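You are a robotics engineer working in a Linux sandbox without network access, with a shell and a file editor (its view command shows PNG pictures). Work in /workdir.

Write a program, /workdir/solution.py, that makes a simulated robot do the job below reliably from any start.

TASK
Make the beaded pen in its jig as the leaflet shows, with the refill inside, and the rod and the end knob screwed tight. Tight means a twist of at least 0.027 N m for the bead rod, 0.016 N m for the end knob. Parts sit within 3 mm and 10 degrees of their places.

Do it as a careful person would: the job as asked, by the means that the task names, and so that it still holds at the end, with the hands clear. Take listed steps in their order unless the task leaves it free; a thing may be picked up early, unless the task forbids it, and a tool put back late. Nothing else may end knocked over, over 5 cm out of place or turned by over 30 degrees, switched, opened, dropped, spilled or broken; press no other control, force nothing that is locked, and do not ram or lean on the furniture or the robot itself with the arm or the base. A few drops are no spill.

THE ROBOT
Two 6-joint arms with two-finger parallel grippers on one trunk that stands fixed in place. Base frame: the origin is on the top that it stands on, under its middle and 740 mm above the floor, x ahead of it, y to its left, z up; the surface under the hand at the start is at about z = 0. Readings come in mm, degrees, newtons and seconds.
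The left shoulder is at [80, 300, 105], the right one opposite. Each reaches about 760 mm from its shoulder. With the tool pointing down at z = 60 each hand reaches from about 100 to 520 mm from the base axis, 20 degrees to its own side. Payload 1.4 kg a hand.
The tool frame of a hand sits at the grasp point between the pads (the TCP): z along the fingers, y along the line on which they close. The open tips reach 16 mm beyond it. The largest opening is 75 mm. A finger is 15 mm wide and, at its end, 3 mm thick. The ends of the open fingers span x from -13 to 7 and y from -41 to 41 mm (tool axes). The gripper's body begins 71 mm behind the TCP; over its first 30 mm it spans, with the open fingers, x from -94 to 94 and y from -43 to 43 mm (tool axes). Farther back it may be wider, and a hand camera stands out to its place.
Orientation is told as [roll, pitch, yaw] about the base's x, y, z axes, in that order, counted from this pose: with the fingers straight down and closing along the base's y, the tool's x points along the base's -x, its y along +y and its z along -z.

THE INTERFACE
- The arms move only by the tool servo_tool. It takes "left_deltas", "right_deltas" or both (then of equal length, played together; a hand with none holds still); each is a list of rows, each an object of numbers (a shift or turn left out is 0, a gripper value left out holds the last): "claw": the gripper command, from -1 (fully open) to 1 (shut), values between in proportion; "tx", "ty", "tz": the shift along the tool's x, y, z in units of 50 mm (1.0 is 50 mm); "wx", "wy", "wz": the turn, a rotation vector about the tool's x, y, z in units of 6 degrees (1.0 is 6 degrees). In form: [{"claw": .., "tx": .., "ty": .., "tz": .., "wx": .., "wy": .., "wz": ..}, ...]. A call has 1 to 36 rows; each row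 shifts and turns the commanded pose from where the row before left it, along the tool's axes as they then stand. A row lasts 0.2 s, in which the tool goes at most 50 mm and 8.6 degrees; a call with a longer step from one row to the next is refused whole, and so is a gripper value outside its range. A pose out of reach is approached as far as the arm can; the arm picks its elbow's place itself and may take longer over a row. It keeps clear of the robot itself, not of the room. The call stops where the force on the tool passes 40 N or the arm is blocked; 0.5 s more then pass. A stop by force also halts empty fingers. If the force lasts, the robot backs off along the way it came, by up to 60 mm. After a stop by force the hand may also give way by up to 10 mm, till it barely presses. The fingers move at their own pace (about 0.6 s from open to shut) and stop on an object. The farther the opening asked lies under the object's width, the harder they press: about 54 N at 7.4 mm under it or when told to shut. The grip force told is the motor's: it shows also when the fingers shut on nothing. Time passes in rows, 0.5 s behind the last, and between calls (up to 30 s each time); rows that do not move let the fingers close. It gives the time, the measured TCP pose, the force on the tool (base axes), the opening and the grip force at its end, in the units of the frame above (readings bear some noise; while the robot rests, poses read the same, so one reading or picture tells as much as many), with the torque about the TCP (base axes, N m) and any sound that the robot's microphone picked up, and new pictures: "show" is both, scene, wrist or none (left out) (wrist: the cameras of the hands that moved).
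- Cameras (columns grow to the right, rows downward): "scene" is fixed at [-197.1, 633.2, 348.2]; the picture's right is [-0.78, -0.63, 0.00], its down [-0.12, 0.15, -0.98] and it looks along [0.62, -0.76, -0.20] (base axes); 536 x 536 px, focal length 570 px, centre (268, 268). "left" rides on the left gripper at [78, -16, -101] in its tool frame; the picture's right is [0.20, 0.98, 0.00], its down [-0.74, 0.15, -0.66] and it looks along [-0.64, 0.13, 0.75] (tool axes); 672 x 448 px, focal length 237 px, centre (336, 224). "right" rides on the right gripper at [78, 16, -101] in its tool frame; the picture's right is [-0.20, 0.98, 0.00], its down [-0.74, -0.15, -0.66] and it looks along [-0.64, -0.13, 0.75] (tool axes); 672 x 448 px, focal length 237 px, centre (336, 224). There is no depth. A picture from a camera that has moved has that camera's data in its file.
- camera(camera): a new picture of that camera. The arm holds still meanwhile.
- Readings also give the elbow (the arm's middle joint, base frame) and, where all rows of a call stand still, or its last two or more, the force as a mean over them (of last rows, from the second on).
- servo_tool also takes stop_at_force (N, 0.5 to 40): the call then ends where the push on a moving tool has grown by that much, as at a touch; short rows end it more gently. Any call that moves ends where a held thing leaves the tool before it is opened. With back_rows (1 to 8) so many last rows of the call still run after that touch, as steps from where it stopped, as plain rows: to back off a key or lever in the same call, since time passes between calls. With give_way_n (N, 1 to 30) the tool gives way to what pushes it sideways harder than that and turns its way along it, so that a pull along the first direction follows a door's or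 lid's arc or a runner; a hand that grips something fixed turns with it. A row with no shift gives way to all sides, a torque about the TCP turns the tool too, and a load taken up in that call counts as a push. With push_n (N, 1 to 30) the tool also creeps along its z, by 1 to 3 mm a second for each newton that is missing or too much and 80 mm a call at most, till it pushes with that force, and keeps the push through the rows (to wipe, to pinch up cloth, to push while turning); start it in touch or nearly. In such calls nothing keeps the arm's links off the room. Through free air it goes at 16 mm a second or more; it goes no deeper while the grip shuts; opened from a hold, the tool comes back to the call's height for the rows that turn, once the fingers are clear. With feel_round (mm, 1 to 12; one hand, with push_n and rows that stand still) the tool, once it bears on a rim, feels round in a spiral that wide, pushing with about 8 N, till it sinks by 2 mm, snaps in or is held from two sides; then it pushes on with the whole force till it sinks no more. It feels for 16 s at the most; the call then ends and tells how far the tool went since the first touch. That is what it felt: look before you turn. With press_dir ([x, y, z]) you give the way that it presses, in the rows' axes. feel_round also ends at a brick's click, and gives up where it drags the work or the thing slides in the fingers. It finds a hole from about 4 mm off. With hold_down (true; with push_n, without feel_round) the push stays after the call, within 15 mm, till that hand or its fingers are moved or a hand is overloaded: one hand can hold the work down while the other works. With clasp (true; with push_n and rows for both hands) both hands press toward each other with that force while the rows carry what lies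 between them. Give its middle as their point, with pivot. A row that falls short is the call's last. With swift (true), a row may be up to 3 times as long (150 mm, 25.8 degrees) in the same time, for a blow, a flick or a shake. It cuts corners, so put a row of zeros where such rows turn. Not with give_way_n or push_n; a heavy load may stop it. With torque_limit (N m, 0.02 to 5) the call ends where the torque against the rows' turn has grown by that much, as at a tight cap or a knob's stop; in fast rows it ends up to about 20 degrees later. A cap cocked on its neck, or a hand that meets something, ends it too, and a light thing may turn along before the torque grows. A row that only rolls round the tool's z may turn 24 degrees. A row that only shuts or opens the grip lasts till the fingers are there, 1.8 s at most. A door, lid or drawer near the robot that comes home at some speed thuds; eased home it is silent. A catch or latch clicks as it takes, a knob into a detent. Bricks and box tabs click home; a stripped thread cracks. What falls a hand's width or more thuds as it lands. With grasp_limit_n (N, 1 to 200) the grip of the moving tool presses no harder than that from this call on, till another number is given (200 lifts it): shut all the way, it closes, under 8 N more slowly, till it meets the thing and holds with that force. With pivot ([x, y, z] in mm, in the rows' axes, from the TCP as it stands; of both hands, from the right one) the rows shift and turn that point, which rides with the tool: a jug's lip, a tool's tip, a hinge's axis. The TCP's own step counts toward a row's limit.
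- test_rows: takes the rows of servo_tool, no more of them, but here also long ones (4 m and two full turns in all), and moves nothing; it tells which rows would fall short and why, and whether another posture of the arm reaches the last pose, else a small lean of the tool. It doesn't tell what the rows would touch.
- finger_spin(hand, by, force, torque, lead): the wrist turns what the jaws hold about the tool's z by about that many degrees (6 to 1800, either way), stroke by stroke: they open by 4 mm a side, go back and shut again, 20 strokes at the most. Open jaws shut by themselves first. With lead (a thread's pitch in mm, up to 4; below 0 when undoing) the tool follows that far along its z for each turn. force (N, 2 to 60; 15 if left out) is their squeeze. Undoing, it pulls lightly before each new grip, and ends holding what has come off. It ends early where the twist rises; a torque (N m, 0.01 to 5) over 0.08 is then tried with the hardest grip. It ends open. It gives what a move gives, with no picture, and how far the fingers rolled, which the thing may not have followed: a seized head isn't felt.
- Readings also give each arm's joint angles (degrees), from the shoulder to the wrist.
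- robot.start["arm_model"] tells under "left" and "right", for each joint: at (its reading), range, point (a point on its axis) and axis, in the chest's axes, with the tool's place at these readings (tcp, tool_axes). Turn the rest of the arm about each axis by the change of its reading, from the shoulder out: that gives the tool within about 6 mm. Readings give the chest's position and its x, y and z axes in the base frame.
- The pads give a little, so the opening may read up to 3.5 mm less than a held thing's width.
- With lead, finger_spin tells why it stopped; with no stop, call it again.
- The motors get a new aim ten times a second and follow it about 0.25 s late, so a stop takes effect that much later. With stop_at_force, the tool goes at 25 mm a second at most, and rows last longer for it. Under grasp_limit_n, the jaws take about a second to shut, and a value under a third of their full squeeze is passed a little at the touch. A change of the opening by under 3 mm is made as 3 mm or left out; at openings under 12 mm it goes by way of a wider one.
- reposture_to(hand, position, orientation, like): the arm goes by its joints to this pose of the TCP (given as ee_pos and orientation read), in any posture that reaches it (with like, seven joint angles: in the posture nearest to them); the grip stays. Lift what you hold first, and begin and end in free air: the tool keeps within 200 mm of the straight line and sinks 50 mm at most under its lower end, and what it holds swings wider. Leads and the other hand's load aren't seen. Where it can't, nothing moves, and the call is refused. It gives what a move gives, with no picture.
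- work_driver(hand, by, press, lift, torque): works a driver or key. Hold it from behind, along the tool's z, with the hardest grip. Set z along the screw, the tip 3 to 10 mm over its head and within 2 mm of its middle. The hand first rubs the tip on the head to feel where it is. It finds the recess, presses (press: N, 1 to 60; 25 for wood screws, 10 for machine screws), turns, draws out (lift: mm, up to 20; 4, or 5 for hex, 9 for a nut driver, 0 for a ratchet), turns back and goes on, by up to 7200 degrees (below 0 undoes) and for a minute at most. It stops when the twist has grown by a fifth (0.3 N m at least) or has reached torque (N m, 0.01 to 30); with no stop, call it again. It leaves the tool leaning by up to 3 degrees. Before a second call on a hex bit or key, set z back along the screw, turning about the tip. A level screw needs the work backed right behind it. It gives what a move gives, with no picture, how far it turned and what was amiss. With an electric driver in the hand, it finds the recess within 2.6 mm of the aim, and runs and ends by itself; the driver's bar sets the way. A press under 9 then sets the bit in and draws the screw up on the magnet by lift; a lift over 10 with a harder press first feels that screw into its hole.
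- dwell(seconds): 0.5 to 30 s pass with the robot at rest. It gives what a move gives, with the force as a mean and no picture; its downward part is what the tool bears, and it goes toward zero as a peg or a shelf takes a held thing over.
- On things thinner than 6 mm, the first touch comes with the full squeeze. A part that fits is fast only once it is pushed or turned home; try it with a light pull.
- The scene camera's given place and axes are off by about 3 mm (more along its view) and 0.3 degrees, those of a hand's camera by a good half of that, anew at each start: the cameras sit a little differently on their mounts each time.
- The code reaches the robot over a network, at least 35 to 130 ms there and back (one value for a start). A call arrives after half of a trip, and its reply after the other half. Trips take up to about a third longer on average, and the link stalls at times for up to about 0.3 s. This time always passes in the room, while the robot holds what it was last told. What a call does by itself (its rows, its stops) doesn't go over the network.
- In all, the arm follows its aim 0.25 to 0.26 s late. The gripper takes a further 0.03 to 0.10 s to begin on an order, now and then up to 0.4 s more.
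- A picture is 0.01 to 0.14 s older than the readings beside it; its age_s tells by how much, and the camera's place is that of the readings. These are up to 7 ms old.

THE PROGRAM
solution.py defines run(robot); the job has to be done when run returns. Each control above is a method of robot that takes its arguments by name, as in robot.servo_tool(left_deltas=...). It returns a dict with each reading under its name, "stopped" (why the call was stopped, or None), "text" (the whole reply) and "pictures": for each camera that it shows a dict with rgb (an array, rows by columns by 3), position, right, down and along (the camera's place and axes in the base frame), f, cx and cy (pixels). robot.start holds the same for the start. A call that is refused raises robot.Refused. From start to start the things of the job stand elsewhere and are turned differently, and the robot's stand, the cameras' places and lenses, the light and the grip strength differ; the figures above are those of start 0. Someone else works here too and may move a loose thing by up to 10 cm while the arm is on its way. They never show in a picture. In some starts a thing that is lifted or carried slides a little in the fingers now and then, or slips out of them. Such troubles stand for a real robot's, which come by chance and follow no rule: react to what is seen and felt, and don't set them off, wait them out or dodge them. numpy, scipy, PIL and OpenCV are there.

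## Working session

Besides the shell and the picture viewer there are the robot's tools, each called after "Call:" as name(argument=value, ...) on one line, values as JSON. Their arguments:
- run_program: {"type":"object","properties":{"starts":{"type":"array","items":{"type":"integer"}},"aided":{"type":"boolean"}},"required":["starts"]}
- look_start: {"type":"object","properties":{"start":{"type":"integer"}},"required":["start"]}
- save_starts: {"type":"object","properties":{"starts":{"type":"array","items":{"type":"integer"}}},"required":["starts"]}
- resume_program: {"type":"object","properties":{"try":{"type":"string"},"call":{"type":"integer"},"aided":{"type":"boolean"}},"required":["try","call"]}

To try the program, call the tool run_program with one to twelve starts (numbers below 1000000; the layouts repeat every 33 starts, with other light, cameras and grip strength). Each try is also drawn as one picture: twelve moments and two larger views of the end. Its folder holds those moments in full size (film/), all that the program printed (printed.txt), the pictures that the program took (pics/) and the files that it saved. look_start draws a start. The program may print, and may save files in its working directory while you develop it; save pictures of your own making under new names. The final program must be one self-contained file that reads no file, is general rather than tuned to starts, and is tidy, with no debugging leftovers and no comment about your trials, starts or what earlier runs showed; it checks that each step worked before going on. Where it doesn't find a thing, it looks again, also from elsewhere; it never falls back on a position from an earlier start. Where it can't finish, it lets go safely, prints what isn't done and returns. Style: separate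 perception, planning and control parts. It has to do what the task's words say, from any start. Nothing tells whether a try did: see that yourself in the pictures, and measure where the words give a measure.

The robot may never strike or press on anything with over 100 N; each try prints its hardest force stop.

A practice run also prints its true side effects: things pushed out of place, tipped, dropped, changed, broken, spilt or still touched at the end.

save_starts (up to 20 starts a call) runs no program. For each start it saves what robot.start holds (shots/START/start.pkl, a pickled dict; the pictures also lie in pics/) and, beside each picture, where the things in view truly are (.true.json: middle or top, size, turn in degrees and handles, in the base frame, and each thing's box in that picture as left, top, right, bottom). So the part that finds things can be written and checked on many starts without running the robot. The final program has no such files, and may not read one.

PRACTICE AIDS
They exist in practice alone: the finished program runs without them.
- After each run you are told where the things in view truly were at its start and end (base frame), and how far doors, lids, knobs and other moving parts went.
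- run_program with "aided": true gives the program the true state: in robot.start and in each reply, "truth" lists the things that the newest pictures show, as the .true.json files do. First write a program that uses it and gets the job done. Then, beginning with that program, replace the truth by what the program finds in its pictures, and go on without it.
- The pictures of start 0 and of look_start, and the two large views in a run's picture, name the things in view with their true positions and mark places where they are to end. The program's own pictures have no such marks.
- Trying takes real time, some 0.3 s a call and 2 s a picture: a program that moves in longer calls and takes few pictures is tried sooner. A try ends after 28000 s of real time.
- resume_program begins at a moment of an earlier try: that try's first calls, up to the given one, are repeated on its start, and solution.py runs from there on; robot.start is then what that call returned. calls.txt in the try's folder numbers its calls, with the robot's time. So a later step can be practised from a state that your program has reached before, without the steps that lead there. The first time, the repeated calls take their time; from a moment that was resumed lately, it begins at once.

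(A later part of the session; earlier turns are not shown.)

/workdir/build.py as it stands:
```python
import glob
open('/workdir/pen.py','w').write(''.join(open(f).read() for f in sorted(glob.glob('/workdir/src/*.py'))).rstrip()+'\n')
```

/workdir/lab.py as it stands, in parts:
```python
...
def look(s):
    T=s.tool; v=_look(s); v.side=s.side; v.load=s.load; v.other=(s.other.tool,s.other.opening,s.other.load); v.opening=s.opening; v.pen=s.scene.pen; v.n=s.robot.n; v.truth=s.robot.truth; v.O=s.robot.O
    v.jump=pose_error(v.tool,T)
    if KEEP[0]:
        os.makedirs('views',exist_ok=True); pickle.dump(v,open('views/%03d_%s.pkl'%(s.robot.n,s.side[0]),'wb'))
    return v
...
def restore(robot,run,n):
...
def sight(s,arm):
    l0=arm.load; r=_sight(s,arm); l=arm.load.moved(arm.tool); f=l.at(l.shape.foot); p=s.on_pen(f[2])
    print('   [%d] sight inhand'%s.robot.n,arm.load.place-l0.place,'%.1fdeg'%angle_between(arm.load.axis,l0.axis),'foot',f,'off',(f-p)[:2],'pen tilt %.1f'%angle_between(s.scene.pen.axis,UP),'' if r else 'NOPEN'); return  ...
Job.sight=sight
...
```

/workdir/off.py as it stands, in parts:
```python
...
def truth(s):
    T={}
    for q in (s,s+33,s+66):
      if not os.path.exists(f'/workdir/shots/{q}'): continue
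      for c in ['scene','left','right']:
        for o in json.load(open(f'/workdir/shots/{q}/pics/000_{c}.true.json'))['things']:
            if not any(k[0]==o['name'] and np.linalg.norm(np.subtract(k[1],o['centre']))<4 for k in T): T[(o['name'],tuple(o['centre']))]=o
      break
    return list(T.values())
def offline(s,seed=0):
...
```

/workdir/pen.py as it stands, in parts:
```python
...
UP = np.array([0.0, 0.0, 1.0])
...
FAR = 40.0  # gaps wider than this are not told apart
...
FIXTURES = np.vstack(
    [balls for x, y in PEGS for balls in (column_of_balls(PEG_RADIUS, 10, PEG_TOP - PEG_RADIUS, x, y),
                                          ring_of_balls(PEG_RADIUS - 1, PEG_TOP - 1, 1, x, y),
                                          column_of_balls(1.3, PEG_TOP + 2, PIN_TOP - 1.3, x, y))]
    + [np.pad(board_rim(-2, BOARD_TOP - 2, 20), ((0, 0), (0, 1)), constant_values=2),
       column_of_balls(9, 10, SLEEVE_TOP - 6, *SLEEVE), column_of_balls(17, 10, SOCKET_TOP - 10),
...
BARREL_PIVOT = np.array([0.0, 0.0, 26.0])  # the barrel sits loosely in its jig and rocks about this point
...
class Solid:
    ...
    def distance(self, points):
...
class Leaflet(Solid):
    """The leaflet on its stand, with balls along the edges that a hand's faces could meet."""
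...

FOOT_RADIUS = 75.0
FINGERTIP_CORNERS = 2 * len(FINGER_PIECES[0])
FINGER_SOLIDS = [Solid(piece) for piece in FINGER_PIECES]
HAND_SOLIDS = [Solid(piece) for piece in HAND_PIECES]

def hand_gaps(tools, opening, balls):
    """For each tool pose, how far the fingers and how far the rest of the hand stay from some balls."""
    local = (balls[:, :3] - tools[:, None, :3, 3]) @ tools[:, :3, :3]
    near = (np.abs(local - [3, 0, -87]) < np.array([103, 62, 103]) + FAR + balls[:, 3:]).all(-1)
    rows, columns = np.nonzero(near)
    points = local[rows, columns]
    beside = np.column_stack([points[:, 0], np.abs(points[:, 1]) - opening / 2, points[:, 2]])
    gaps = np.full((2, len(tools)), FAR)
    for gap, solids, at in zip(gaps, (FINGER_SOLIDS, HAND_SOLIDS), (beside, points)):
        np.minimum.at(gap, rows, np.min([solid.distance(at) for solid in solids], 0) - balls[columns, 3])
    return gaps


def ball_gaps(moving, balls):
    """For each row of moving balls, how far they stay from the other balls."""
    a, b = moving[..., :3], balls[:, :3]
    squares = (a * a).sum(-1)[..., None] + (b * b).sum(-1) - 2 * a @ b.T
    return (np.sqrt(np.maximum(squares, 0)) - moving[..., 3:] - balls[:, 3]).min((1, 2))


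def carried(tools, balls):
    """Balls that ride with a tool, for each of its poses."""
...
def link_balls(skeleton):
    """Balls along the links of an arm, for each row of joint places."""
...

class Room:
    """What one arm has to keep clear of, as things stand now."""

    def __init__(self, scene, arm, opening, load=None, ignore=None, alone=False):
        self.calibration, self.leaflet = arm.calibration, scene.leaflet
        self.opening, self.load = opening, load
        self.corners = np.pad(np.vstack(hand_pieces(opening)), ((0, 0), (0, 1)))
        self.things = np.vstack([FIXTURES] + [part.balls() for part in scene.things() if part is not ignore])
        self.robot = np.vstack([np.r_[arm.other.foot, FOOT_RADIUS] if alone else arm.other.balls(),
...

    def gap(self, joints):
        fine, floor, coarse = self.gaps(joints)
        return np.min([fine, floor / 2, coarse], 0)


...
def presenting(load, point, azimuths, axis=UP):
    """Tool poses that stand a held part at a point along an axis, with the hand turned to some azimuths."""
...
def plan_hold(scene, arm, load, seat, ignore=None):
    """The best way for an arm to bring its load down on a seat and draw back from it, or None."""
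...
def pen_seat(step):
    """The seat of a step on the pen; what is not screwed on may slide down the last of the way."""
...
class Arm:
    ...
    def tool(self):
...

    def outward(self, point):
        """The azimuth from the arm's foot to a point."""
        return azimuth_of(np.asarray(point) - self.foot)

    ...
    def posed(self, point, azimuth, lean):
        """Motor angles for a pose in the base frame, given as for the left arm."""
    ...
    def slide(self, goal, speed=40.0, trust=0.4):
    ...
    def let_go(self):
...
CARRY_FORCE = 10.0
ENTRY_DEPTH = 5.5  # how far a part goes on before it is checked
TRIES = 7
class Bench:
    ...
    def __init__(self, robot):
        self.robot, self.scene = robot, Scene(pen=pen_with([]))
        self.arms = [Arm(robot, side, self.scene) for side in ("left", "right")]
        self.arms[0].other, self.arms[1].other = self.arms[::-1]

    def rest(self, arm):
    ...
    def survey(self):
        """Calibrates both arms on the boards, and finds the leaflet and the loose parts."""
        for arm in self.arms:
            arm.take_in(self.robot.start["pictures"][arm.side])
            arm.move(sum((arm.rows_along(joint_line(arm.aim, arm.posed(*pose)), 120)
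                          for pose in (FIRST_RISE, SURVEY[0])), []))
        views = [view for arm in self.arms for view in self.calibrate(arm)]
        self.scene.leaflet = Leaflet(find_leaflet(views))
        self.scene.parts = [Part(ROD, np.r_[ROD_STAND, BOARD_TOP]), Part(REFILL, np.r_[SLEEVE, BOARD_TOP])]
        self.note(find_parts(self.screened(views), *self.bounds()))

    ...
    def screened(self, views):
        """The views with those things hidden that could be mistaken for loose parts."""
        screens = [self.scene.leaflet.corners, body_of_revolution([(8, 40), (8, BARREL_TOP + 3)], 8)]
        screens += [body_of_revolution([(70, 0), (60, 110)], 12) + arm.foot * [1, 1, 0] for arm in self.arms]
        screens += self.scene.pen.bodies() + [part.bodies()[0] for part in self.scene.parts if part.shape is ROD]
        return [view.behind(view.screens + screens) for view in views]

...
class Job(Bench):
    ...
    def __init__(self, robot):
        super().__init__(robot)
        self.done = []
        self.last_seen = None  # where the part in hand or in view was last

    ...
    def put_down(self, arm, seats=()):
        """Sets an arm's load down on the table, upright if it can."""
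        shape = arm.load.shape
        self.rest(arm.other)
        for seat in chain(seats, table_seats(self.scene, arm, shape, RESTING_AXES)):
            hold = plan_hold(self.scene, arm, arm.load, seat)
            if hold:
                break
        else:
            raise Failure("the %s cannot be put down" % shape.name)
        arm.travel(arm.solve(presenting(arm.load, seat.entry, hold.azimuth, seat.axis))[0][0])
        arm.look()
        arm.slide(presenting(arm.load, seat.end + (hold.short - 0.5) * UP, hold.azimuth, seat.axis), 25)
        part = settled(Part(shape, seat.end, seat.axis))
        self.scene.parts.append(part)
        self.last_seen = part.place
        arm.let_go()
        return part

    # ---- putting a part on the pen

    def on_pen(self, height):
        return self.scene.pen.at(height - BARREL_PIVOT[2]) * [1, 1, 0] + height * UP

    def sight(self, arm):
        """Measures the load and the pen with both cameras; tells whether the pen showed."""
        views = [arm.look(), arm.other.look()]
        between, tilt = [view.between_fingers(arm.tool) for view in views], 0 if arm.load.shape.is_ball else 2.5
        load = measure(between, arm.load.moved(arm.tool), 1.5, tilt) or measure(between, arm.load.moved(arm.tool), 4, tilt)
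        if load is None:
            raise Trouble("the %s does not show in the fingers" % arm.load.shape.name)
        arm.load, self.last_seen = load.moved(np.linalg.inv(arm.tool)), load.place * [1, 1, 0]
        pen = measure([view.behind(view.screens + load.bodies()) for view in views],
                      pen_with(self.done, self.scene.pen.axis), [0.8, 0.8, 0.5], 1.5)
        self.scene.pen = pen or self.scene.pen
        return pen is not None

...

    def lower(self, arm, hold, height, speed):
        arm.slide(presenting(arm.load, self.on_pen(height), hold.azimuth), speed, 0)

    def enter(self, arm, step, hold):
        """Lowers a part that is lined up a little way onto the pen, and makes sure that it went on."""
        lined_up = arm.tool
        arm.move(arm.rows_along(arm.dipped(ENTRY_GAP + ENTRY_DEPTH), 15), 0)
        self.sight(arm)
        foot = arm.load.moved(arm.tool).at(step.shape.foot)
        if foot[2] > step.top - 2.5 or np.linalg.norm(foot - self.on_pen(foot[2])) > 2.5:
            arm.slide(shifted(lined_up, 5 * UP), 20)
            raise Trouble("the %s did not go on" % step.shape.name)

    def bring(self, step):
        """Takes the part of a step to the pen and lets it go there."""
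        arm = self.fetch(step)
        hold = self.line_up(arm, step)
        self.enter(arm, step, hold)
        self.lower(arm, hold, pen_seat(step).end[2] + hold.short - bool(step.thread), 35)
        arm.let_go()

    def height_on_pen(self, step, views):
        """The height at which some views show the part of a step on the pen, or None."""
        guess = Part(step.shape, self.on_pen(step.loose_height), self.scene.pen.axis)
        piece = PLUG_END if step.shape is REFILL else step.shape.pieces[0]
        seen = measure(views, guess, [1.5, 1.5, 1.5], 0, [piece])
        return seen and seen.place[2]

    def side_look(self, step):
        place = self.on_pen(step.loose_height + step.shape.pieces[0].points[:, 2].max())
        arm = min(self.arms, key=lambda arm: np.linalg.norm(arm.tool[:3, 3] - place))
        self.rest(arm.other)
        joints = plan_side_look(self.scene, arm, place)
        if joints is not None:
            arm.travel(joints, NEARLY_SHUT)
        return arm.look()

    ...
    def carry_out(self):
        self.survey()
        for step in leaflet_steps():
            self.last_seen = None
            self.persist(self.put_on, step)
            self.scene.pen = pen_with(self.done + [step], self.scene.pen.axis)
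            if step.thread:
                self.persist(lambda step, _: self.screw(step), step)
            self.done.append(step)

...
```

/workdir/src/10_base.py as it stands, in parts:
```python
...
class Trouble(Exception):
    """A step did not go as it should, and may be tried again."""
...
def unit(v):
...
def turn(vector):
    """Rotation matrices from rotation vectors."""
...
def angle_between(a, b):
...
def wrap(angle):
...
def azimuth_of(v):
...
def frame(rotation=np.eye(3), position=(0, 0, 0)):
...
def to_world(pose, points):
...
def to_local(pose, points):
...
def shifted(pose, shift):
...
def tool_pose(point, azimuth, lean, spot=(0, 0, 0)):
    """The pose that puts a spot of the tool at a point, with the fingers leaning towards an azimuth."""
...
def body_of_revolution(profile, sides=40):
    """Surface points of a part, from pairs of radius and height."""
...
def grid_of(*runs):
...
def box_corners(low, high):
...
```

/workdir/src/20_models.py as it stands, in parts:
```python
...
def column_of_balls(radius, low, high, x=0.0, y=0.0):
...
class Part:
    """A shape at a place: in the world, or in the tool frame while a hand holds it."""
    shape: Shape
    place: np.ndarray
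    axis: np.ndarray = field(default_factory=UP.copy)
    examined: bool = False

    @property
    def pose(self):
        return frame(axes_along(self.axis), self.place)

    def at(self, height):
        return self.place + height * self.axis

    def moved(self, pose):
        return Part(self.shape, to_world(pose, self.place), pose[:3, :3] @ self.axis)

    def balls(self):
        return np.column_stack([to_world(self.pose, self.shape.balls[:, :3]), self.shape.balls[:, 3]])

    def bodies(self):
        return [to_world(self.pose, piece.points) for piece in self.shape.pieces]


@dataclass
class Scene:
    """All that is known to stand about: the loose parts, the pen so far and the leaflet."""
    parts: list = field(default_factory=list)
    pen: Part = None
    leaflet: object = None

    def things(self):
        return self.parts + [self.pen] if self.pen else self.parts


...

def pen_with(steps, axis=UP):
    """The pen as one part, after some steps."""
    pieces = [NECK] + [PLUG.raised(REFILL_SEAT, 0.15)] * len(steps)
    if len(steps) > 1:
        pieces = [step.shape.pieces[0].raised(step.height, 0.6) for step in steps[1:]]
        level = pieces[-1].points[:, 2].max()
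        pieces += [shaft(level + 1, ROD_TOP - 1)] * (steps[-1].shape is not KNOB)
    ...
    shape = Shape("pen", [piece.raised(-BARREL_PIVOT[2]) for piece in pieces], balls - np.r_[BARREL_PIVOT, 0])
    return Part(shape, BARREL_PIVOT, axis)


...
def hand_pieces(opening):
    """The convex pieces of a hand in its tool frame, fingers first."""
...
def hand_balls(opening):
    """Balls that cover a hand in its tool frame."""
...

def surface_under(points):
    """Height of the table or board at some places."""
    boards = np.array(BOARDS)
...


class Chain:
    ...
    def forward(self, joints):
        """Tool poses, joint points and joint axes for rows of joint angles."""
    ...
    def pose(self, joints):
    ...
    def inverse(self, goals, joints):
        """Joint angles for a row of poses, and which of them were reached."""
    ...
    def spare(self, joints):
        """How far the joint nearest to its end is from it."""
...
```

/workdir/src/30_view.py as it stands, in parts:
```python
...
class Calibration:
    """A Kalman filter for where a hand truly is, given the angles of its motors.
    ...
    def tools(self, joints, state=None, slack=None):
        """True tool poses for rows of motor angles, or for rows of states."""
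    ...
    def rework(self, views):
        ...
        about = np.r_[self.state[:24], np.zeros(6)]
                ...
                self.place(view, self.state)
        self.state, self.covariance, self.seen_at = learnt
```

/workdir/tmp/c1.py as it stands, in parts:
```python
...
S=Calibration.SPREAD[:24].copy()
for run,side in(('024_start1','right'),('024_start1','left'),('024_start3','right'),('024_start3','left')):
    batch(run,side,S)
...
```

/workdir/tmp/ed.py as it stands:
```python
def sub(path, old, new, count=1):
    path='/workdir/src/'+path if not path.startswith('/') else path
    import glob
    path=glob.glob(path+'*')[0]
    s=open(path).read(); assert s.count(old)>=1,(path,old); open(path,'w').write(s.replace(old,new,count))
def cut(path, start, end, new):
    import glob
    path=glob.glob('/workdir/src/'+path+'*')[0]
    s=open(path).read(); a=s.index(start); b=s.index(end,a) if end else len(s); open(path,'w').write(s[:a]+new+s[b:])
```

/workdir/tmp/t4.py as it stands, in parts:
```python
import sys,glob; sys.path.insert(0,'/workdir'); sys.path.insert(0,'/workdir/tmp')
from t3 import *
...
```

```bash
cd /workdir && cat > tmp/c2.py <<'E'
import sys,re; sys.path.insert(0,'/workdir')
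from off import *
from collections import Counter
aim,out=pickle.load(open('runs/026_start1/tests.pkl','rb'))
print(Counter(re.sub(r'[\d.]+','#',t)[:150] for q,t in out).most_common(6))
job=offline(1); a=job.arms[1]; ch=a.chain
Q=np.array([q for q,t in out]); bad=np.array(['body' in t or 'itself' in t for q,t in out]); ok=np.array([t.startswith('every') for q,t in out])
T,P,A=ch.forward(Q)
def gaps(T,P):
    G=[]
    for t,p in zip(T,P):
        up=p[1]+np.linspace(0,.8,14)[:,None]*(p[2]-p[1])
        base=np.array([[60,-300,z] for z in(10,25,40,55,70)])
        plate=np.array([[60+x,-300+y,0] for x in(-30,0,30) for y in np.arange(-94,95,12)])
        G.append([hand_gaps(t[None],75,np.pad(b,((0,0),(0,1)),constant_values=30)).min()+30 for b in(up,base,plate)])
    return np.array(G)
G=gaps(T,P)
print(bad.sum(),ok.sum())
m=G[:,:2].min(1)
for i in np.argsort(m):
    if 22<m[i]<70 and (bad[i] and m[i]>35 or ok[i] and m[i]<45): print('BAD' if bad[i] else 'ok ',G[i].round(),Q[i].round())
print('far bad',[(G[i].round(),Q[i].round()) for i in np.flatnonzero(bad&(m>=70))])
print('near ok',[(G[i].round()) for i in np.flatnonzero(ok&(m<=22))])
for run in('024_start1','024_start3'):
    j,=restore(None,run,34)
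    for x in j.arms: print(run,x.side,x.calibration.tools(x.chain.zero)[0][:3,3]+j.robot.O-x.chain.pose(x.chain.zero)[:3,3],[(x.calibration.tools(x.posed(*p))[0][:3,3]+j.robot.O-x.chain.pose(x.posed(*p))[:3,3]).round() for p in(((300,100,60),-30,0),((300,300,60),0,0))])
E
python3 tmp/c2.py
```

```text
[('every row is in reach', 231), ("right hand would fall short: row # (row #: the arm would meet the robot's body; short by # mm and # degrees; no clear posture reaches the last pose fr", 40), ("right hand would fall short: row #, # (row #: the arm would meet the robot's body; short by # mm and # degrees; no clear posture reaches the last pose", 38), ("right hand would fall short: row #, #, # (row #: the arm would meet the robot's body; short by # mm and # degrees; no clear posture reaches the last p", 17), ("right hand would fall short: row #, #, #, # (row #: the arm would meet the robot's body; short by # mm and # degrees; no clear posture reaches the las", 4)]
99 231
ok  [23. 70. 65.] [-25.  -7. 132.  70.  87.  11.]
ok  [23. 70. 70.] [-11. -36. 132.  71.  86. -15.]
ok  [23. 33. 58.] [-19. -26. 150.  48.  94.  27.]
ok  [25. 70. 70.] [ 39. -20. 127.  84.  91.  -3.]
ok  [26. 70. 70.] [ 18. -35. 131.  74.  86. -22.]
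ok  [27. 70. 70.] [-39. -23. 127.  79.  91. -12.]
ok  [29. 41. 46.] [ 56. -34. 154.  48.  99.  35.]
ok  [30. 50. 13.] [ 14.   5. 143.  61.  78.  21.]
ok  [30. 70. 70.] [ 23. -55. 125.  86.  78. -25.]
ok  [31. 41. 57.] [ 53. -21. 148.  46.  94.  27.]
ok  [33. 64. 34.] [ 47.  -8. 143.  55.  86.  24.]
BAD [36. 64. 58.] [  1. -36. 144.  71. 105.  83.]
ok  [36. 70. 70.] [ 44. -39. 121.  85.  87. -14.]
ok  [36. 70. 49.] [ 32.  14. 131.  64.  97. -13.]
BAD [36. 57. 70.] [110. -32. 134.  86. 100. -50.]
BAD [36. 56. 70.] [-14. -30. 133.  85.  82.  44.]
ok  [37. 70. 70.] [ -4.   4. 134.  59.  91.  -2.]
ok  [37. 70. 70.] [ 36. -22. 126.  79.  89.  21.]
BAD [37. 56. 55.] [  6. -29. 142.  68.  91. -46.]
BAD [37. 64. 59.] [-20. -28. 143.  68.  86.  55.]
ok  [56. 38. 19.] [-32. -38. 162.  19.  86.  -5.]
BAD [39. 38.  6.] [  7. -12. 152.  57. 106. -41.]
ok  [39. 59. 70.] [ 71. -10. 140.  44.  88. -18.]
BAD [46. 39. 15.] [ 40. -47. 164.  31. 115.  34.]
ok  [39. 70. 70.] [-20. -10. 122.  84.  89.   3.]
BAD [39. 58. 35.] [  29.  -27.  151.   63.   74. -112.]
BAD [40. 68. 60.] [ -3. -35. 143.  71.  77. -86.]
ok  [40. 70. 70.] [ -2. -47. 125.  76.  94.   8.]
ok  [40. 70. 70.] [ 11.  -9. 121.  84.  90.   0.]
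ok  [41. 70. 70.] [  3.   1. 134.  54.  92. -14.]
ok  [42. 70. 70.] [-51. -35. 144.  58.  79. -40.]
ok  [42. 70. 46.] [-43.  -5. 140.  54.  86.  25.]
BAD [43. 59. 38.] [ -34.  -23.  151.   65.   59. -115.]
ok  [43. 68. 70.] [ -9. -25. 129.  82.  87.  26.]
ok  [43. 70. 70.] [-33. -41. 133.  79.  78. -54.]
BAD [43. 54. 38.] [ 69.   1. 136.  74. 105. -23.]
ok  [43. 55. 69.] [ 42. -24. 150.  43.  98.  33.]
ok  [44. 57. 30.] [-34. -13. 148.  57.  82.  34.]
ok  [45. 68. 70.] [-13. -16. 145.  33.  83. -21.]
BAD [47. 47. 16.] [-61. -13. 150.  56.  77.  44.]
BAD [48. 59. 27.] [-21. -43. 159.  47.  62. -57.]
BAD [49. 55.  1.] [100. -20. 152.  55. 101. -55.]
BAD [52. 63. 16.] [ 50. -27. 151.  53.  93.  53.]
BAD [53. 67. 23.] [ 51. -26. 150.  50.  85. -44.]
BAD [68. 59. 14.] [ 58. -29. 159.  14. 104.  19.]
far bad [(array([70., 70., 12.]), array([ 18.,  -5., 150.,  52.,  65.,  54.])), (array([70., 70., 36.]), array([-61., -21., 149.,  52.,  91.,  96.]))]
near ok [array([13., 44., 70.]), array([ 8., 48., 70.]), array([15., 69., 70.]), array([18., 34.,  2.]), array([22., 44., 53.]), array([ 9., 38., 70.]), array([16., 33., 60.])]
024_start1 left [ 0.14 -0.41  1.66] [array([ 2., -2., -0.]), array([1., 0., 1.])]
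024_start1 right [ 1.14 -2.48  0.15] [array([-5., 16.,  1.]), array([ 3., -3.,  1.])]
024_start3 left [1.12 0.72 1.33] [array([ 3., -5.,  0.]), array([1., 2., 1.])]
024_start3 right [ 0.21 -1.22  1.46] [array([ 2., -4., -0.]), array([ 1., -1.,  1.])]
```

```bash
cd /workdir && cat >> tmp/c2.py <<'E'
print('-----')
def dist(t,pts,solids,opening=75):
    l=to_local(t,pts); b=np.column_stack([l[:,0],np.abs(l[:,1])-opening/2,l[:,2]])
    return min([s.distance(b).min() for s in FINGER_SOLIDS]+[s.distance(l).min() for s in solids])
G=[]
for t,p in zip(T,P):
    up=p[1]+np.linspace(0,.8,14)[:,None]*(p[2]-p[1])
    base=np.array([[60,-300,z] for z in(10,25,40,55,70)])
    box=np.array([[60+x,-300+y,z] for x in(-36,0,36) for y in np.arange(-100,101,10) for z in(0,20)])
    box2=np.array([[60+x,-300+y,z] for x in(-36,0,36) for y in np.arange(-100,101,10) for z in(0,20,40,65)])
    G.append([dist(t,b,HAND_SOLIDS[:2]) for b in(up,base,box,box2)])
G=np.array(G)
for k in(2,3):
  best=[]
  for a_ in range(30,60,2):
    for b_ in range(30,70,4):
        for c_ in range(-2,45,2):
            pred=(G[:,0]<a_)|(G[:,1]<b_)|(G[:,k]<c_)
            best.append((3*(bad&~pred).sum()+(ok&pred).sum(),(bad&~pred).sum(),(ok&pred).sum(),a_,b_,c_))
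  print(k,[tuple(map(int,b)) for b in sorted(best)[:4]])
E
python3 tmp/c2.py | sed -n '/-----/,$p'
```

```text
-----
2 [(65, 16, 17, 54, 30, 32), (65, 16, 17, 54, 34, 32), (65, 16, 17, 54, 38, 32), (65, 16, 17, 54, 42, 32)]
3 [(65, 16, 17, 56, 66, 20), (65, 16, 17, 58, 66, 20), (66, 14, 24, 56, 30, 28), (66, 14, 24, 56, 34, 28)]
```

```bash
cd /workdir && cat >> tmp/c2.py <<'E'
print('=====')
pred=(G[:,0]<54)|(G[:,2]<32)
for i in np.flatnonzero(bad&~pred): print('MISS',G[i].round(),Q[i].round(),T[i][:3,3].round(),re.findall(r'short by [^;)]*',out[i][1])[-1],re.findall(r'row [\d, ]+\(',out[i][1]))
for i in np.flatnonzero(ok&pred): print('over',G[i].round(),Q[i].round())
# try a symmetric rail capsule
import itertools
def seg(a,b,n=12): return a+np.linspace(0,1,n)[:,None]*(b-a)
def mind(A,B): return np.linalg.norm(A[:,None]-B,axis=-1).min()
F=[]
for t,p in zip(T,P):
    bodies=[seg(p[1],p[1]+.8*(p[2]-p[1])),seg(np.array([60,-300,0.]),np.array([60,-300,70.])),np.array([[60+x,-300+y,0] for x in(-36,0,36) for y in np.arange(-100,101,10)])]
    parts=[seg(np.array([-94,0,-85.]),np.array([10,0,-85.])),seg(np.array([-44,-45,-85.]),np.array([-44,45,-85.])),seg(np.array([-44,0,-85.]),np.array([-44,0,-200.])),seg(np.array([0,40,10.]),np.array([-40,40,-60.])),seg(np.array([0,-40,10.]),np.array([-40,-40,-60.])),seg(np.array([0,0,-105.]),np.array([90,0,-110.]))]
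    F.append([mind(to_world(t,h),b) for b in bodies for h in parts])
F=np.array(F); thr=F[ok].min(0); print(thr.round().reshape(3,-1)); print((F[bad]<thr).sum(0).reshape(3,-1),(F[bad]<thr).any(1).sum(),bad.sum())
E
python3 tmp/c2.py | sed -n '/=====/,$p'
```

```text
=====
MISS [62. 86. 77. 51.] [ 40. -47. 164.  31. 115.  34.] [ 219. -230.    8.] short by 29.0 mm and 4.0 degrees ['row 8 (']
MISS [ 77. 108.  95.  69.] [-57. -53. 139.  69.  65. -42.] [ 162. -378.  110.] short by 14.0 mm and 3.0 degrees ['row 8 (']
MISS [ 86. 112.  45.  16.] [ 63. -27. 151.  45.  93.  15.] [ 120. -173.    8.] short by 31.0 mm and 5.0 degrees ['row 8 (']
MISS [ 77. 104.  84.  69.] [ 16. -35. 155.  41.  97.  20.] [ 205. -265.    8.] short by 24.0 mm and 1.0 degrees ['row 8 (']
MISS [112. 134. 112.  95.] [  5. -30. 154.  31.  89.  -2.] [ 243. -283.    8.] short by 18.0 mm and 1.0 degrees ['row 7, 8 (']
MISS [101. 144.  87.  62.] [ 58. -29. 159.  14. 104.  19.] [ 202. -123.    8.] short by 29.0 mm and 5.0 degrees ['row 8 (']
MISS [ 78. 104.  75.  66.] [ -8. -27. 151.  42.  82. -30.] [ 213. -320.    8.] short by 17.0 mm and 2.0 degrees ['row 7, 8 (']
MISS [63. 96. 86. 64.] [ 25. -53. 151.  55. 100.  20.] [ 185. -260.   55.] short by 7.0 mm and 1.0 degrees ['row 7, 8 (']
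MISS [100. 127.  78.  63.] [-42. -27. 152.  36.  83. -19.] [ 195. -412.    8.] short by 16.0 mm and 2.0 degrees ['row 7, 8 (']
MISS [59. 85. 81. 47.] [ -2. -63. 139.  76.  84. -11.] [ 143. -294.  110.] short by 13.0 mm and 2.0 degrees ['row 7, 8 (']
MISS [ 82. 101.  37.  19.] [ 37. -43. 159.  37.  86.  -8.] [ 179. -203.    8.] short by 23.0 mm and 4.0 degrees ['row 6, 7, 8 (']
MISS [124. 152. 120. 109.] [-12. -18. 146.  38.  88.  -6.] [ 237. -338.    8.] short by 25.0 mm and 1.0 degrees ['row 8 (']
MISS [ 90. 105.  93.  69.] [-34. -36. 159.  29.  75. -26.] [ 224. -381.    8.] short by 29.0 mm and 3.0 degrees ['row 7, 8 (']
MISS [101. 128.  99.  90.] [  6. -24. 150.  42.  92.   9.] [ 214. -284.    8.] short by 30.0 mm and 1.0 degrees ['row 8 (']
MISS [68. 79. 48. 44.] [-13. -22. 140.  69.  92. -14.] [ 150. -336.   55.] short by 7.0 mm and 1.0 degrees ['row 7, 8 (']
MISS [84. 82. 40. 40.] [  0.  -7. 145.  59.  90.  -0.] [ 148. -299.    8.] short by 23.0 mm and 2.0 degrees ['row 7, 8 (']
over [ 95. 115.  26.   9.] [  59.  -14.  143.   55.   69. -100.]
over [80. 99. 20.  5.] [-54. -19. 147.  51.  91.  79.]
over [68. 78. 11. -5.] [ 41. -27. 151.  53.  68. -82.]
over [51. 57. 23. 13.] [-34. -13. 148.  57.  82.  34.]
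over [53. 82. 80. 41.] [-50. -40. 133.  77.  78. -49.]
over [43. 75. 78. 42.] [-33. -41. 133.  79.  78. -54.]
over [56. 61.  2.  2.] [ 32. -10. 147.  56.  79.  38.]
over [50. 69. 73. 28.] [ 43. -28. 130.  83.  89.  10.]
over [53. 63. 36. 29.] [  9. -24. 150.  54.  91. -54.]
over [70. 50.  7.  7.] [ 14.   5. 143.  61.  78.  21.]
over [47. 68. 76. 41.] [ -9. -25. 129.  82.  87.  26.]
over [53. 77. 36. 13.] [ 56. -34. 154.  48.  99.  35.]
over [63. 34. -1. -1.] [ 33.   4. 145.  61.  79.  18.]
over [87. 88. 27. 27.] [ 47.  -8. 143.  55.  86.  24.]
over [110. 121.  31.  23.] [ 79.   6. 122.  72.  99. -24.]
over [ 90. 105.  26.  26.] [ 18.   7. 139.  54.  65.  47.]
over [68. 76. 23. 21.] [-36. -16. 152.  52.  73.  64.]
[[ 84.  74. 116.  61.  57.  45.]
 [101.  93. 137.  85.  43.  67.]
 [ 87.  88.  91.  15.   4.  45.]]
[[53 23 55  9 12 32]
 [40 21 46 33  4 20]
 [15  5  4  7  1  4]] 88 99
```

```bash
cd /workdir && cat >> tmp/c2.py <<'E'
print('#####')
def feats(T,P):
    G=[]
    for t,p in zip(T,P):
        up=p[1]+np.linspace(0,.8,10)[:,None]*(p[2]-p[1]); base=np.array([[60,-300,z] for z in(10,40,70)]); box=np.array([[60+x,-300+y,0] for x in(-20,20) for y in np.arange(-84,85,24)])
        l=[to_local(t,b) for b in(up,base,box)]
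        G.append([min(s.distance(x).min() for s in HAND_SOLIDS) for x in l]+[min(s.distance(np.column_stack([x[:,0],np.abs(x[:,1])-37.5,x[:,2]])).min() for s in FINGER_SOLIDS) for x in l])
    return np.array(G)
G=feats(T,P); best=[]
for a_ in range(30,70,4):
  for b_ in range(36,84,4):
    for c_ in range(16,70,4):
      for d_ in (0,15,30):
        pred=(G[:,[0,3]].min(1)<a_)|(G[:,[1,4]].min(1)<b_)|(G[:,2]<c_)|(G[:,5]<c_-d_)
        best.append((10*(bad&~pred).sum()+(ok&pred).sum(),(bad&~pred).sum(),(ok&pred).sum(),a_,b_,c_,d_))
print([tuple(map(int,b)) for b in sorted(best)[:12]])
pt=np.array([164,-331,7.]); chs=grid_of(azimuth_of(pt-[60,-300,0])+np.arange(-105,106,15),np.arange(-30,46,10))
TT=np.array([tool_pose(pt,az,l,GRIP_SPOT) for az,l in chs]); g=None
for st in(TT,shifted(TT,-50*TT[:,:3,2]),shifted(TT,40*UP)):
    q,r=ch.inverse(st,Calibration.USUAL_JOINTS*[0,1,1,1,1,0]); t_,p_,_=ch.forward(q); f=feats(t_,p_); f[~r|(ch.spare(q)<2)]=-1; g=f if g is None else np.minimum(g,f)
for i in np.argsort(-g[:,[0,1,3,4]].min(1))[:14]: print((chs[i]-[azimuth_of(pt-[60,-300,0]),0]).round(),g[i].round())
E
python3 tmp/c2.py | sed -n '/#####/,$p'
```

```text
#####
[(35, 0, 35, 30, 72, 44, 0), (35, 0, 35, 42, 36, 44, 0), (35, 0, 35, 42, 40, 44, 0), (35, 0, 35, 42, 44, 44, 0), (35, 0, 35, 42, 48, 44, 0), (35, 0, 35, 42, 52, 44, 0), (36, 0, 36, 34, 72, 44, 0), (36, 0, 36, 42, 56, 44, 0), (36, 0, 36, 42, 60, 44, 0), (37, 0, 37, 30, 72, 60, 15), (38, 0, 38, 30, 72, 48, 0), (38, 0, 38, 34, 72, 60, 15)]
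[ 60. -20.] [49. 85. 96. 51. 67. 50.]
[-60. -20.] [49. 85. 85. 50. 67. 43.]
[ 75. -30.] [56. 83. 95. 46. 60. 43.]
[-75. -30.] [56. 83. 64. 46. 60. 35.]
[ 60. -30.] [ 44.  94. 100.  55.  67.  50.]
[ 60. -10.] [46. 75. 93. 44. 61. 48.]
[-60. -10.] [46. 75. 86. 44. 61. 43.]
[-60. -30.] [44. 94. 81. 55. 67. 43.]
[ 75. -20.] [56. 73. 93. 40. 56. 42.]
[-75. -20.] [56. 73. 71. 40. 56. 39.]
[60.  0.] [47. 67. 89. 37. 57. 49.]
[-60.   0.] [47. 67. 84. 37. 57. 42.]
[  0. -30.] [ 37. 103. 116. 100. 100.  64.]
[45. 10.] [36. 48. 87. 39. 59. 58.]
```

```bash
cd /workdir && python3 - <<'E'
import sys; sys.path.insert(0,'/workdir/tmp')
from ed import *
# robot body
sub('20','''def surface_under(''','''ARM_FOOT = np.vstack([column_of_balls(45, 10, 100), [[x, y, 0, 20] for x in (-20, 20) for y in range(-84, 85, 24)]])
TRUNK = np.array([[0, 0, 30, 65.0]])


def surface_under(''')
sub('20','''    """All that is known to stand about: the loose parts, the pen so far and the leaflet."""
    parts: list = field(default_factory=list)
    pen: Part = None
    leaflet: object = None

    def things(self):
        return self.parts + [self.pen] if self.pen else self.parts
''','''    """All that is known to stand about: the pen so far, the loose parts, the leaflet and the robot's base."""
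    pen: Part
    parts: list = field(default_factory=list)
    leaflet: object = None
    base: np.ndarray = None

    def things(self):
        return self.parts + [self.pen]
''')
sub('50','FOOT_RADIUS = 75.0\n','')
cut('50','def hand_gaps(','def ball_gaps(','''def hand_gaps(tools, opening, balls):
    """For each tool pose, how far the fingers and how far the rest of the hand stay from some balls."""
    local = (balls[..., :3] - tools[:, None, :3, 3]) @ tools[:, :3, :3]
    radii = np.broadcast_to(balls[..., 3], local.shape[:2])
    near = (np.abs(local - [3, 0, -87]) < np.array([103, 62, 103]) + FAR + radii[..., None]).all(-1)
    points = local[near]
    beside = np.column_stack([points[:, 0], np.abs(points[:, 1]) - opening / 2, points[:, 2]])
    gaps = np.full((2, len(tools)), FAR)
    for gap, solids, at in zip(gaps, (FINGER_SOLIDS, HAND_SOLIDS), (beside, points)):
        np.minimum.at(gap, np.nonzero(near)[0], np.min([solid.distance(at) for solid in solids], 0) - radii[near])
    return gaps


''')
cut('50','class Room:','    def gap(self','''def own_gaps(kinematics, joints, opening):
    """For rows of motor angles, how far a hand stays from its own upper arm and foot, beyond what the robot demands."""
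    tools, points, _ = kinematics.forward(joints)
    upper = points[:, 1:2] + np.linspace(0, 0.8, 10)[:, None] * (points[:, 2:3] - points[:, 1:2])
    foot = ARM_FOOT + np.r_[kinematics.points[0, :2], 0, 0]
    foot[:, 3] = np.maximum(foot[:, 3], 40)
    upper = np.pad(upper, ((0, 0), (0, 0), (0, 1)), constant_values=40)
    return np.vstack([hand_gaps(tools, opening, upper), hand_gaps(tools, opening, foot)]).min(0)


class Room:
    """What one arm has to keep clear of, as things stand now; alone, it takes the other arm to be away."""

    def __init__(self, scene, arm, opening, load=None, ignore=None, alone=False):
        self.arm, self.leaflet, self.opening, self.load = arm, scene.leaflet, opening, load
        self.corners = np.pad(np.vstack(hand_pieces(opening)), ((0, 0), (0, 1)))
        self.things = np.vstack([FIXTURES] + [part.balls() for part in scene.things() if part is not ignore])
        self.robot = np.vstack([carried(scene.base[None], TRUNK)[0], arm.other.foot_balls()]
                               + ([] if alone else [arm.other.balls()]))

    def gaps(self, joints):
        """For rows of motor angles: the gap beside the fingers and their load, beneath them, and that of the rest."""
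        tools = self.arm.calibration.tools(joints)
        links = link_balls(self.arm.skeleton(joints))[:, 4:]
        corners = carried(tools, self.corners)[..., :3]
        fingers, hand = hand_gaps(tools, self.opening, self.things)
        heights = corners[..., 2] - surface_under(corners)
        fine, floor = [fingers], [heights[:, :FINGERTIP_CORNERS].min(1)]
        coarse = [hand, heights[:, FINGERTIP_CORNERS:].min(1), own_gaps(self.arm.chain, joints, self.opening),
                  hand_gaps(tools, self.opening, self.robot).min(0) - 10, links[..., 2].min(1) - 70,
                  ball_gaps(links, self.robot) - 10, ball_gaps(links, self.things[self.things[:, 2] > 60])]
        if self.leaflet:
            coarse += [self.leaflet.distance(corners).min(1) - 5, self.leaflet.distance(links[..., :3]).min(1) - 51,
                       hand_gaps(tools, self.opening, self.leaflet.edges).min(0) - 5]
        if self.load:
            load = carried(tools, self.load.balls())
            fine += [ball_gaps(load, self.things)]
            floor += [(load[..., 2] - load[..., 3] - surface_under(load)).min(1)]
            coarse += [ball_gaps(load, np.vstack([self.robot, self.arm.foot_balls()]))]
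        return np.min(fine, 0), np.min(floor, 0), np.min(coarse, 0)

''')
cut('60','    @property\n    def foot(','    def outward(','''    @property
    def foot(self):
        return to_world(self.scene.base, self.chain.points[0])

    def foot_balls(self):
        return carried(self.scene.base[None], ARM_FOOT + np.r_[self.chain.points[0, :2], 0, 0])[0]

    def skeleton(self, joints):
        """The places of the joints for rows of motor angles; the calibration holds only towards the hand."""
        points = self.calibration.skeleton(joints)
        return points + np.array([1, 1, 0.5, 0, 0, 0])[:, None] * (self.foot - points[:, :1])

    def balls(self, joints=None):
        joints = self.joints if joints is None else joints
        riding = np.vstack([hand_balls(self.opening)] + ([self.load.balls()] if self.load else []))
        return np.vstack([link_balls(self.skeleton(joints))[0], carried(self.calibration.tools(joints), riding)[0]])

''')
sub('30','''        self.state, self.covariance, self.seen_at = learnt
''','''        self.state, self.covariance, self.seen_at = learnt


def find_base(calibrations):
    """The pose of the robot's base frame, from where the two hands stood at first, as read and in truth."""
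    read = np.array([calibration.chain.tool[:3, 3] for calibration in calibrations])
    true = np.array([calibration.tools(calibration.chain.zero)[0, :3, 3] for calibration in calibrations])
    rotation = turn(wrap(azimuth_of(true[0] - true[1]) - azimuth_of(read[0] - read[1])) * UP)
    return frame(rotation, (true.mean(0) - rotation @ read.mean(0)) * [1, 1, 0])
''')
sub('70','Scene(pen=pen_with([]))','Scene(pen_with([]))')
sub('70','''        self.scene.leaflet = Leaflet(''','''        self.scene.base = find_base([arm.calibration for arm in self.arms])
        self.scene.leaflet = Leaflet(''')
sub('70','''        screens += [body_of_revolution([(70, 0), (60, 110)], 12) + arm.foot * [1, 1, 0] for arm in self.arms]
''','''        screens += [to_world(self.scene.base, body + arm.chain.points[0] * [1, 1, 0]) for arm in self.arms
                    for body in (box_corners([-42, -106, 0], [42, 106, 5]), body_of_revolution([(48, 0), (48, 140)], 12))]
''')
# pen axis apart from the scene
sub('70','''        self.last_seen = None  # where''','''        self.pen_axis = UP
        self.last_seen = None  # where''')
sub('70','''        return self.scene.pen.at(height - BARREL_PIVOT[2]) * [1, 1, 0] + height * UP
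''','''        return (height - BARREL_PIVOT[2]) * self.pen_axis * [1, 1, 0] + height * UP
''')
sub('70','''                      pen_with(self.done, self.scene.pen.axis), [0.8, 0.8, 0.5], 1.5)
        self.scene.pen = pen or self.scene.pen
''','''                      replace(self.scene.pen, axis=self.pen_axis), [0.8, 0.8, 0.5], 1.5)
        if pen:
            self.pen_axis = unit(pen.at(self.scene.pen.shape.points[:, 2].max()) - BARREL_PIVOT)
''')
sub('70','''        hold = plan_hold(self.scene, arm, arm.load, seat)
        self.rest(arm.other)
''','''        hold = plan_hold(self.scene, arm, arm.load, seat)
        if hold is None:
            raise Trouble("the %s cannot go on the pen as it is held" % step.shape.name)
        self.rest(arm.other)
''')
cut('70','    def lower(','    def enter(','')
sub('70','''        self.lower(arm, hold, pen_seat(step).end[2] + hold.short - bool(step.thread), 35)
''','''        arm.slide(presenting(arm.load, pen_seat(step).end + (hold.short - bool(step.thread)) * UP, hold.azimuth), 35, 0)
''')
sub('70','''        guess = Part(step.shape, self.on_pen(step.loose_height), self.scene.pen.axis)
''','''        guess = Part(step.shape, step.loose_height * UP)
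''')
sub('70','''        place = self.on_pen(step.loose_height + step.shape.pieces[0].points[:, 2].max())
''','''        place = (step.loose_height + step.shape.pieces[0].points[:, 2].max()) * UP
''')
sub('70','''        arm.let_go()

    def height_on''','''        arm.let_go()
        self.pen_axis = UP

    def height_on''')
sub('70','pen_with(self.done + [step], self.scene.pen.axis)','pen_with(self.done + [step])')
sub('70','ENTRY_DEPTH = 5.5','ENTRY_DEPTH = 6.0')
sub('70','step.top - 2.5 or','step.top - 2.0 or')
sub('20','def pen_with(steps, axis=UP):','def pen_with(steps):')
sub('20','return Part(shape, BARREL_PIVOT, axis)','return Part(shape, BARREL_PIVOT)')
sub('/workdir/lab.py','v.pen=s.scene.pen;','v.pen=s.scene.pen; v.base=s.scene.base;')
sub('/workdir/lab.py','angle_between(s.scene.pen.axis,UP)','angle_between(s.pen_axis,UP)')
sub('/workdir/off.py','    job.O=O\n','    job.O=O; job.scene.base=frame(position=-O)\n')
E
python3 build.py; cp tmp/sol_knob.py solution.py
(OMP_NUM_THREADS=1 python3 tmp/p1.py 1 0 & OMP_NUM_THREADS=1 python3 tmp/p1.py 25 ; wait)
```

```text
25 15s refi l25>25 s6 e33/236 | bead l25>25 s0 e33/236 | [r 120 l25] | - | spac r20>20 s0 e19/233 | pink l25>25 s0 e26/235 | spac r25>25 s0 e20/234 | yell l25>25 s0 e26/235 | spac r20>20 s0 e19/233 | purp* r25>55 s0 e27/175 | end  l25>25 s0 e19/233 | [r 114 l45]
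1 16s refi l25>25 s6 e27/205 | bead l25>25 s0 e27/205 | [r 120 l25] | teal RELAY r t0 | spac r25>25 s0 e20/234 | pink r25>25 s0 e26/235 | spac r40>40 s0 e27/175 | yell r25>25 s0 e26/235 | spac r15>15 s0 e19/273 | purp l30>30 s0 e27/205 | end  r25>25 s0 e26/235 | [r 114 l45]
0 12s refi l25>25 s6 e26/235 | bead l25>25 s0 e26/235 | [l 120 l25] | teal r25>25 s0 e27/205 | spac r25>25 s0 e19/233 | pink* r10>47 s0 e20/174 | spac r25>25 s3 e27/205 | yell l25>25 s0 e19/233 | - | purp l25>25 s0 e19/233 | end  l25>25 s0 e19/233 | [l 114 l45]
```

Call:
run_program(starts=[1], aided=true)

```text
start 1: the program ran to its end; ended at 1225 s after 714 calls; force stops 0; side effects: none; picture: runs/027_start1/film.png
truly, at the start (base frame, mm): ink refill middle [289.0, 105.0, 39.0], turned -90.0 degrees; teal bead middle [164.0, -331.0, 7.0], turned 73.0 degrees; spacer bead middle [286.0, -228.0, 11.0], turned -99.0 degrees; pink bead middle [429.0, -180.0, 10.0], turned 73.0 degrees; spacer bead middle [299.0, -296.0, 11.0], turned -109.0 degrees; yellow bead middle [163.0, -85.0, 7.0], turned -5.0 degrees; spacer bead middle [254.0, -256.0, 11.0], turned -76.0 degrees; purple bead middle [270.0, 23.0, 7.0], turned -97.0 degrees; bead rod middle [290.0, 150.0, 58.0], turned -90.0 degrees; end knob middle [434.0, -23.0, 7.0], turned 162.0 degrees; white bead middle [335.0, -305.0, 24.0], turned -90.0 degrees; orange bead middle [290.0, -260.0, 24.0], turned -90.0 degrees; leaflet middle [584.0, -154.0, 133.0], turned -93.0 degrees; pen barrel middle [290.0, -50.0, 44.0], turned -90.0 degrees
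truly, at the end (base frame, mm): teal bead middle [291.0, -50.0, 97.0], turned 36.0 degrees; bead rod middle [292.0, -50.0, 124.0], turned -112.0 degrees; orange bead middle [290.0, -260.0, 24.0], turned -90.0 degrees; white bead middle [335.0, -305.0, 24.0], turned -90.0 degrees; pen barrel middle [290.0, -50.0, 44.0], turned -91.0 degrees; leaflet middle [584.0, -154.0, 133.0], turned -93.0 degrees
-2.77 167.91] off [ 0.58 -0.23] pen tilt 1.1 
   [423] height -0.45
[423] PICK end kn [144.4  26.8   6.6] right 7.7 lean 25 open 24
   settle x4 [ 0.59  0.77 -0.03]
   grip 11.6 17N [ 0.23  0.28 12.25]
   [441] sight inhand [-0.52 -0.55  1.01] 1.4deg foot [  2.29   1.94 186.5 ] off [1.69 5.31] pen tilt 1.2 
   settle x2 [-0.33  0.    0.88]
   [446] sight inhand [ 0.15  0.08 -0.15] 1.1deg foot [  0.43  -4.02 175.5 ] off [-0.2  -1.15] pen tilt 1.1 
   settle x3 [-0.13 -0.43  1.11]
   [451] sight inhand [-0.03  0.03  0.11] 0.5deg foot [ -0.14  -2.05 175.32] off [-0.79  0.92] pen tilt 1.2 
   settle x5 [-0.12  0.28  1.13]
   [458] sight inhand [-0.01  0.09  0.03] 0.9deg foot [  0.73  -3.65 175.36] off [ 0.05 -0.5 ] pen tilt 1.2 
   [461] sight inhand [0.17 0.03 0.1 ] 1.3deg foot [  1.75  -0.81 171.53] off [ 0.35 -0.14] pen tilt 0.6 
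Trying again, as a place is out of the right arm's reach.
[463] RECOVER
   [467] height 3.88
   [470] height 4.2
[470] SEARCH
   [480] note []
   [506] note ['other  [  44.9 -254.9   24.7]', 'other  [   0.  -210.    24.4]']
   [512] note ['other  [   1.5 -209.6   25.2] t63/49']
   [519] note ['other  [   0.  -210.4   24.1]']
   [528] note []
   [535] note []
   [542] note ['other  [   0.7 -208.8   23.3]', 'other  [  45.  -254.9   24.5]', 'end kn [   7.8 -192.7   12.6] t102/85']
[542] EXAMINE
   [548] note ['other  [   0.2 -210.    24.3]']
[548] SEARCH
   [556] note ['other  [  -0.  -210.    24.5]', 'other  [  44.8 -255.1   24.9]']
   [582] note ['other  [  -0.1 -209.9   24.5]', 'other  [  44.7 -254.8   24.9]']
   [588] note ['other  [   0.8 -209.5   24.4]']
   [595] note ['other  [   0.1 -210.2   24.1]']
   [604] note []
   [611] note []
   [618] note ['other  [   0.6 -208.9   23.2]', 'other  [  45.  -254.9   24.4]', 'end kn [   8.2 -194.2   12.4] t71/-91']
[618] EXAMINE
   [624] note ['other  [   0.1 -209.9   24.4]']
[624] SEARCH
   [632] note ['other  [   0.1 -209.9   24.2]', 'other  [  45.  -255.    24.6]']
   [658] note ['other  [  -0.  -209.9   24.6]', 'other  [  44.8 -254.9   24.9]']
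   [664] note ['other  [  18.  -191.6   14.2]', 'other  [   1.4 -209.    25. ]']
   [671] note ['other  [   0.1 -210.4   24.2]']
   [680] note []
   [687] note []
   [694] note ['other  [   0.6 -209.    23.3]', 'other  [  45.  -254.9   24.4]', 'spacer [   8.8 -192.7   13. ] t97/-155']
   [700] note ['other  [   0.2 -210.1   24.5]']
   [707] note []
   [713] note []
Stopped, as the end knob is nowhere to be seen.
[713] RECOVER
Not done: end knob.
```

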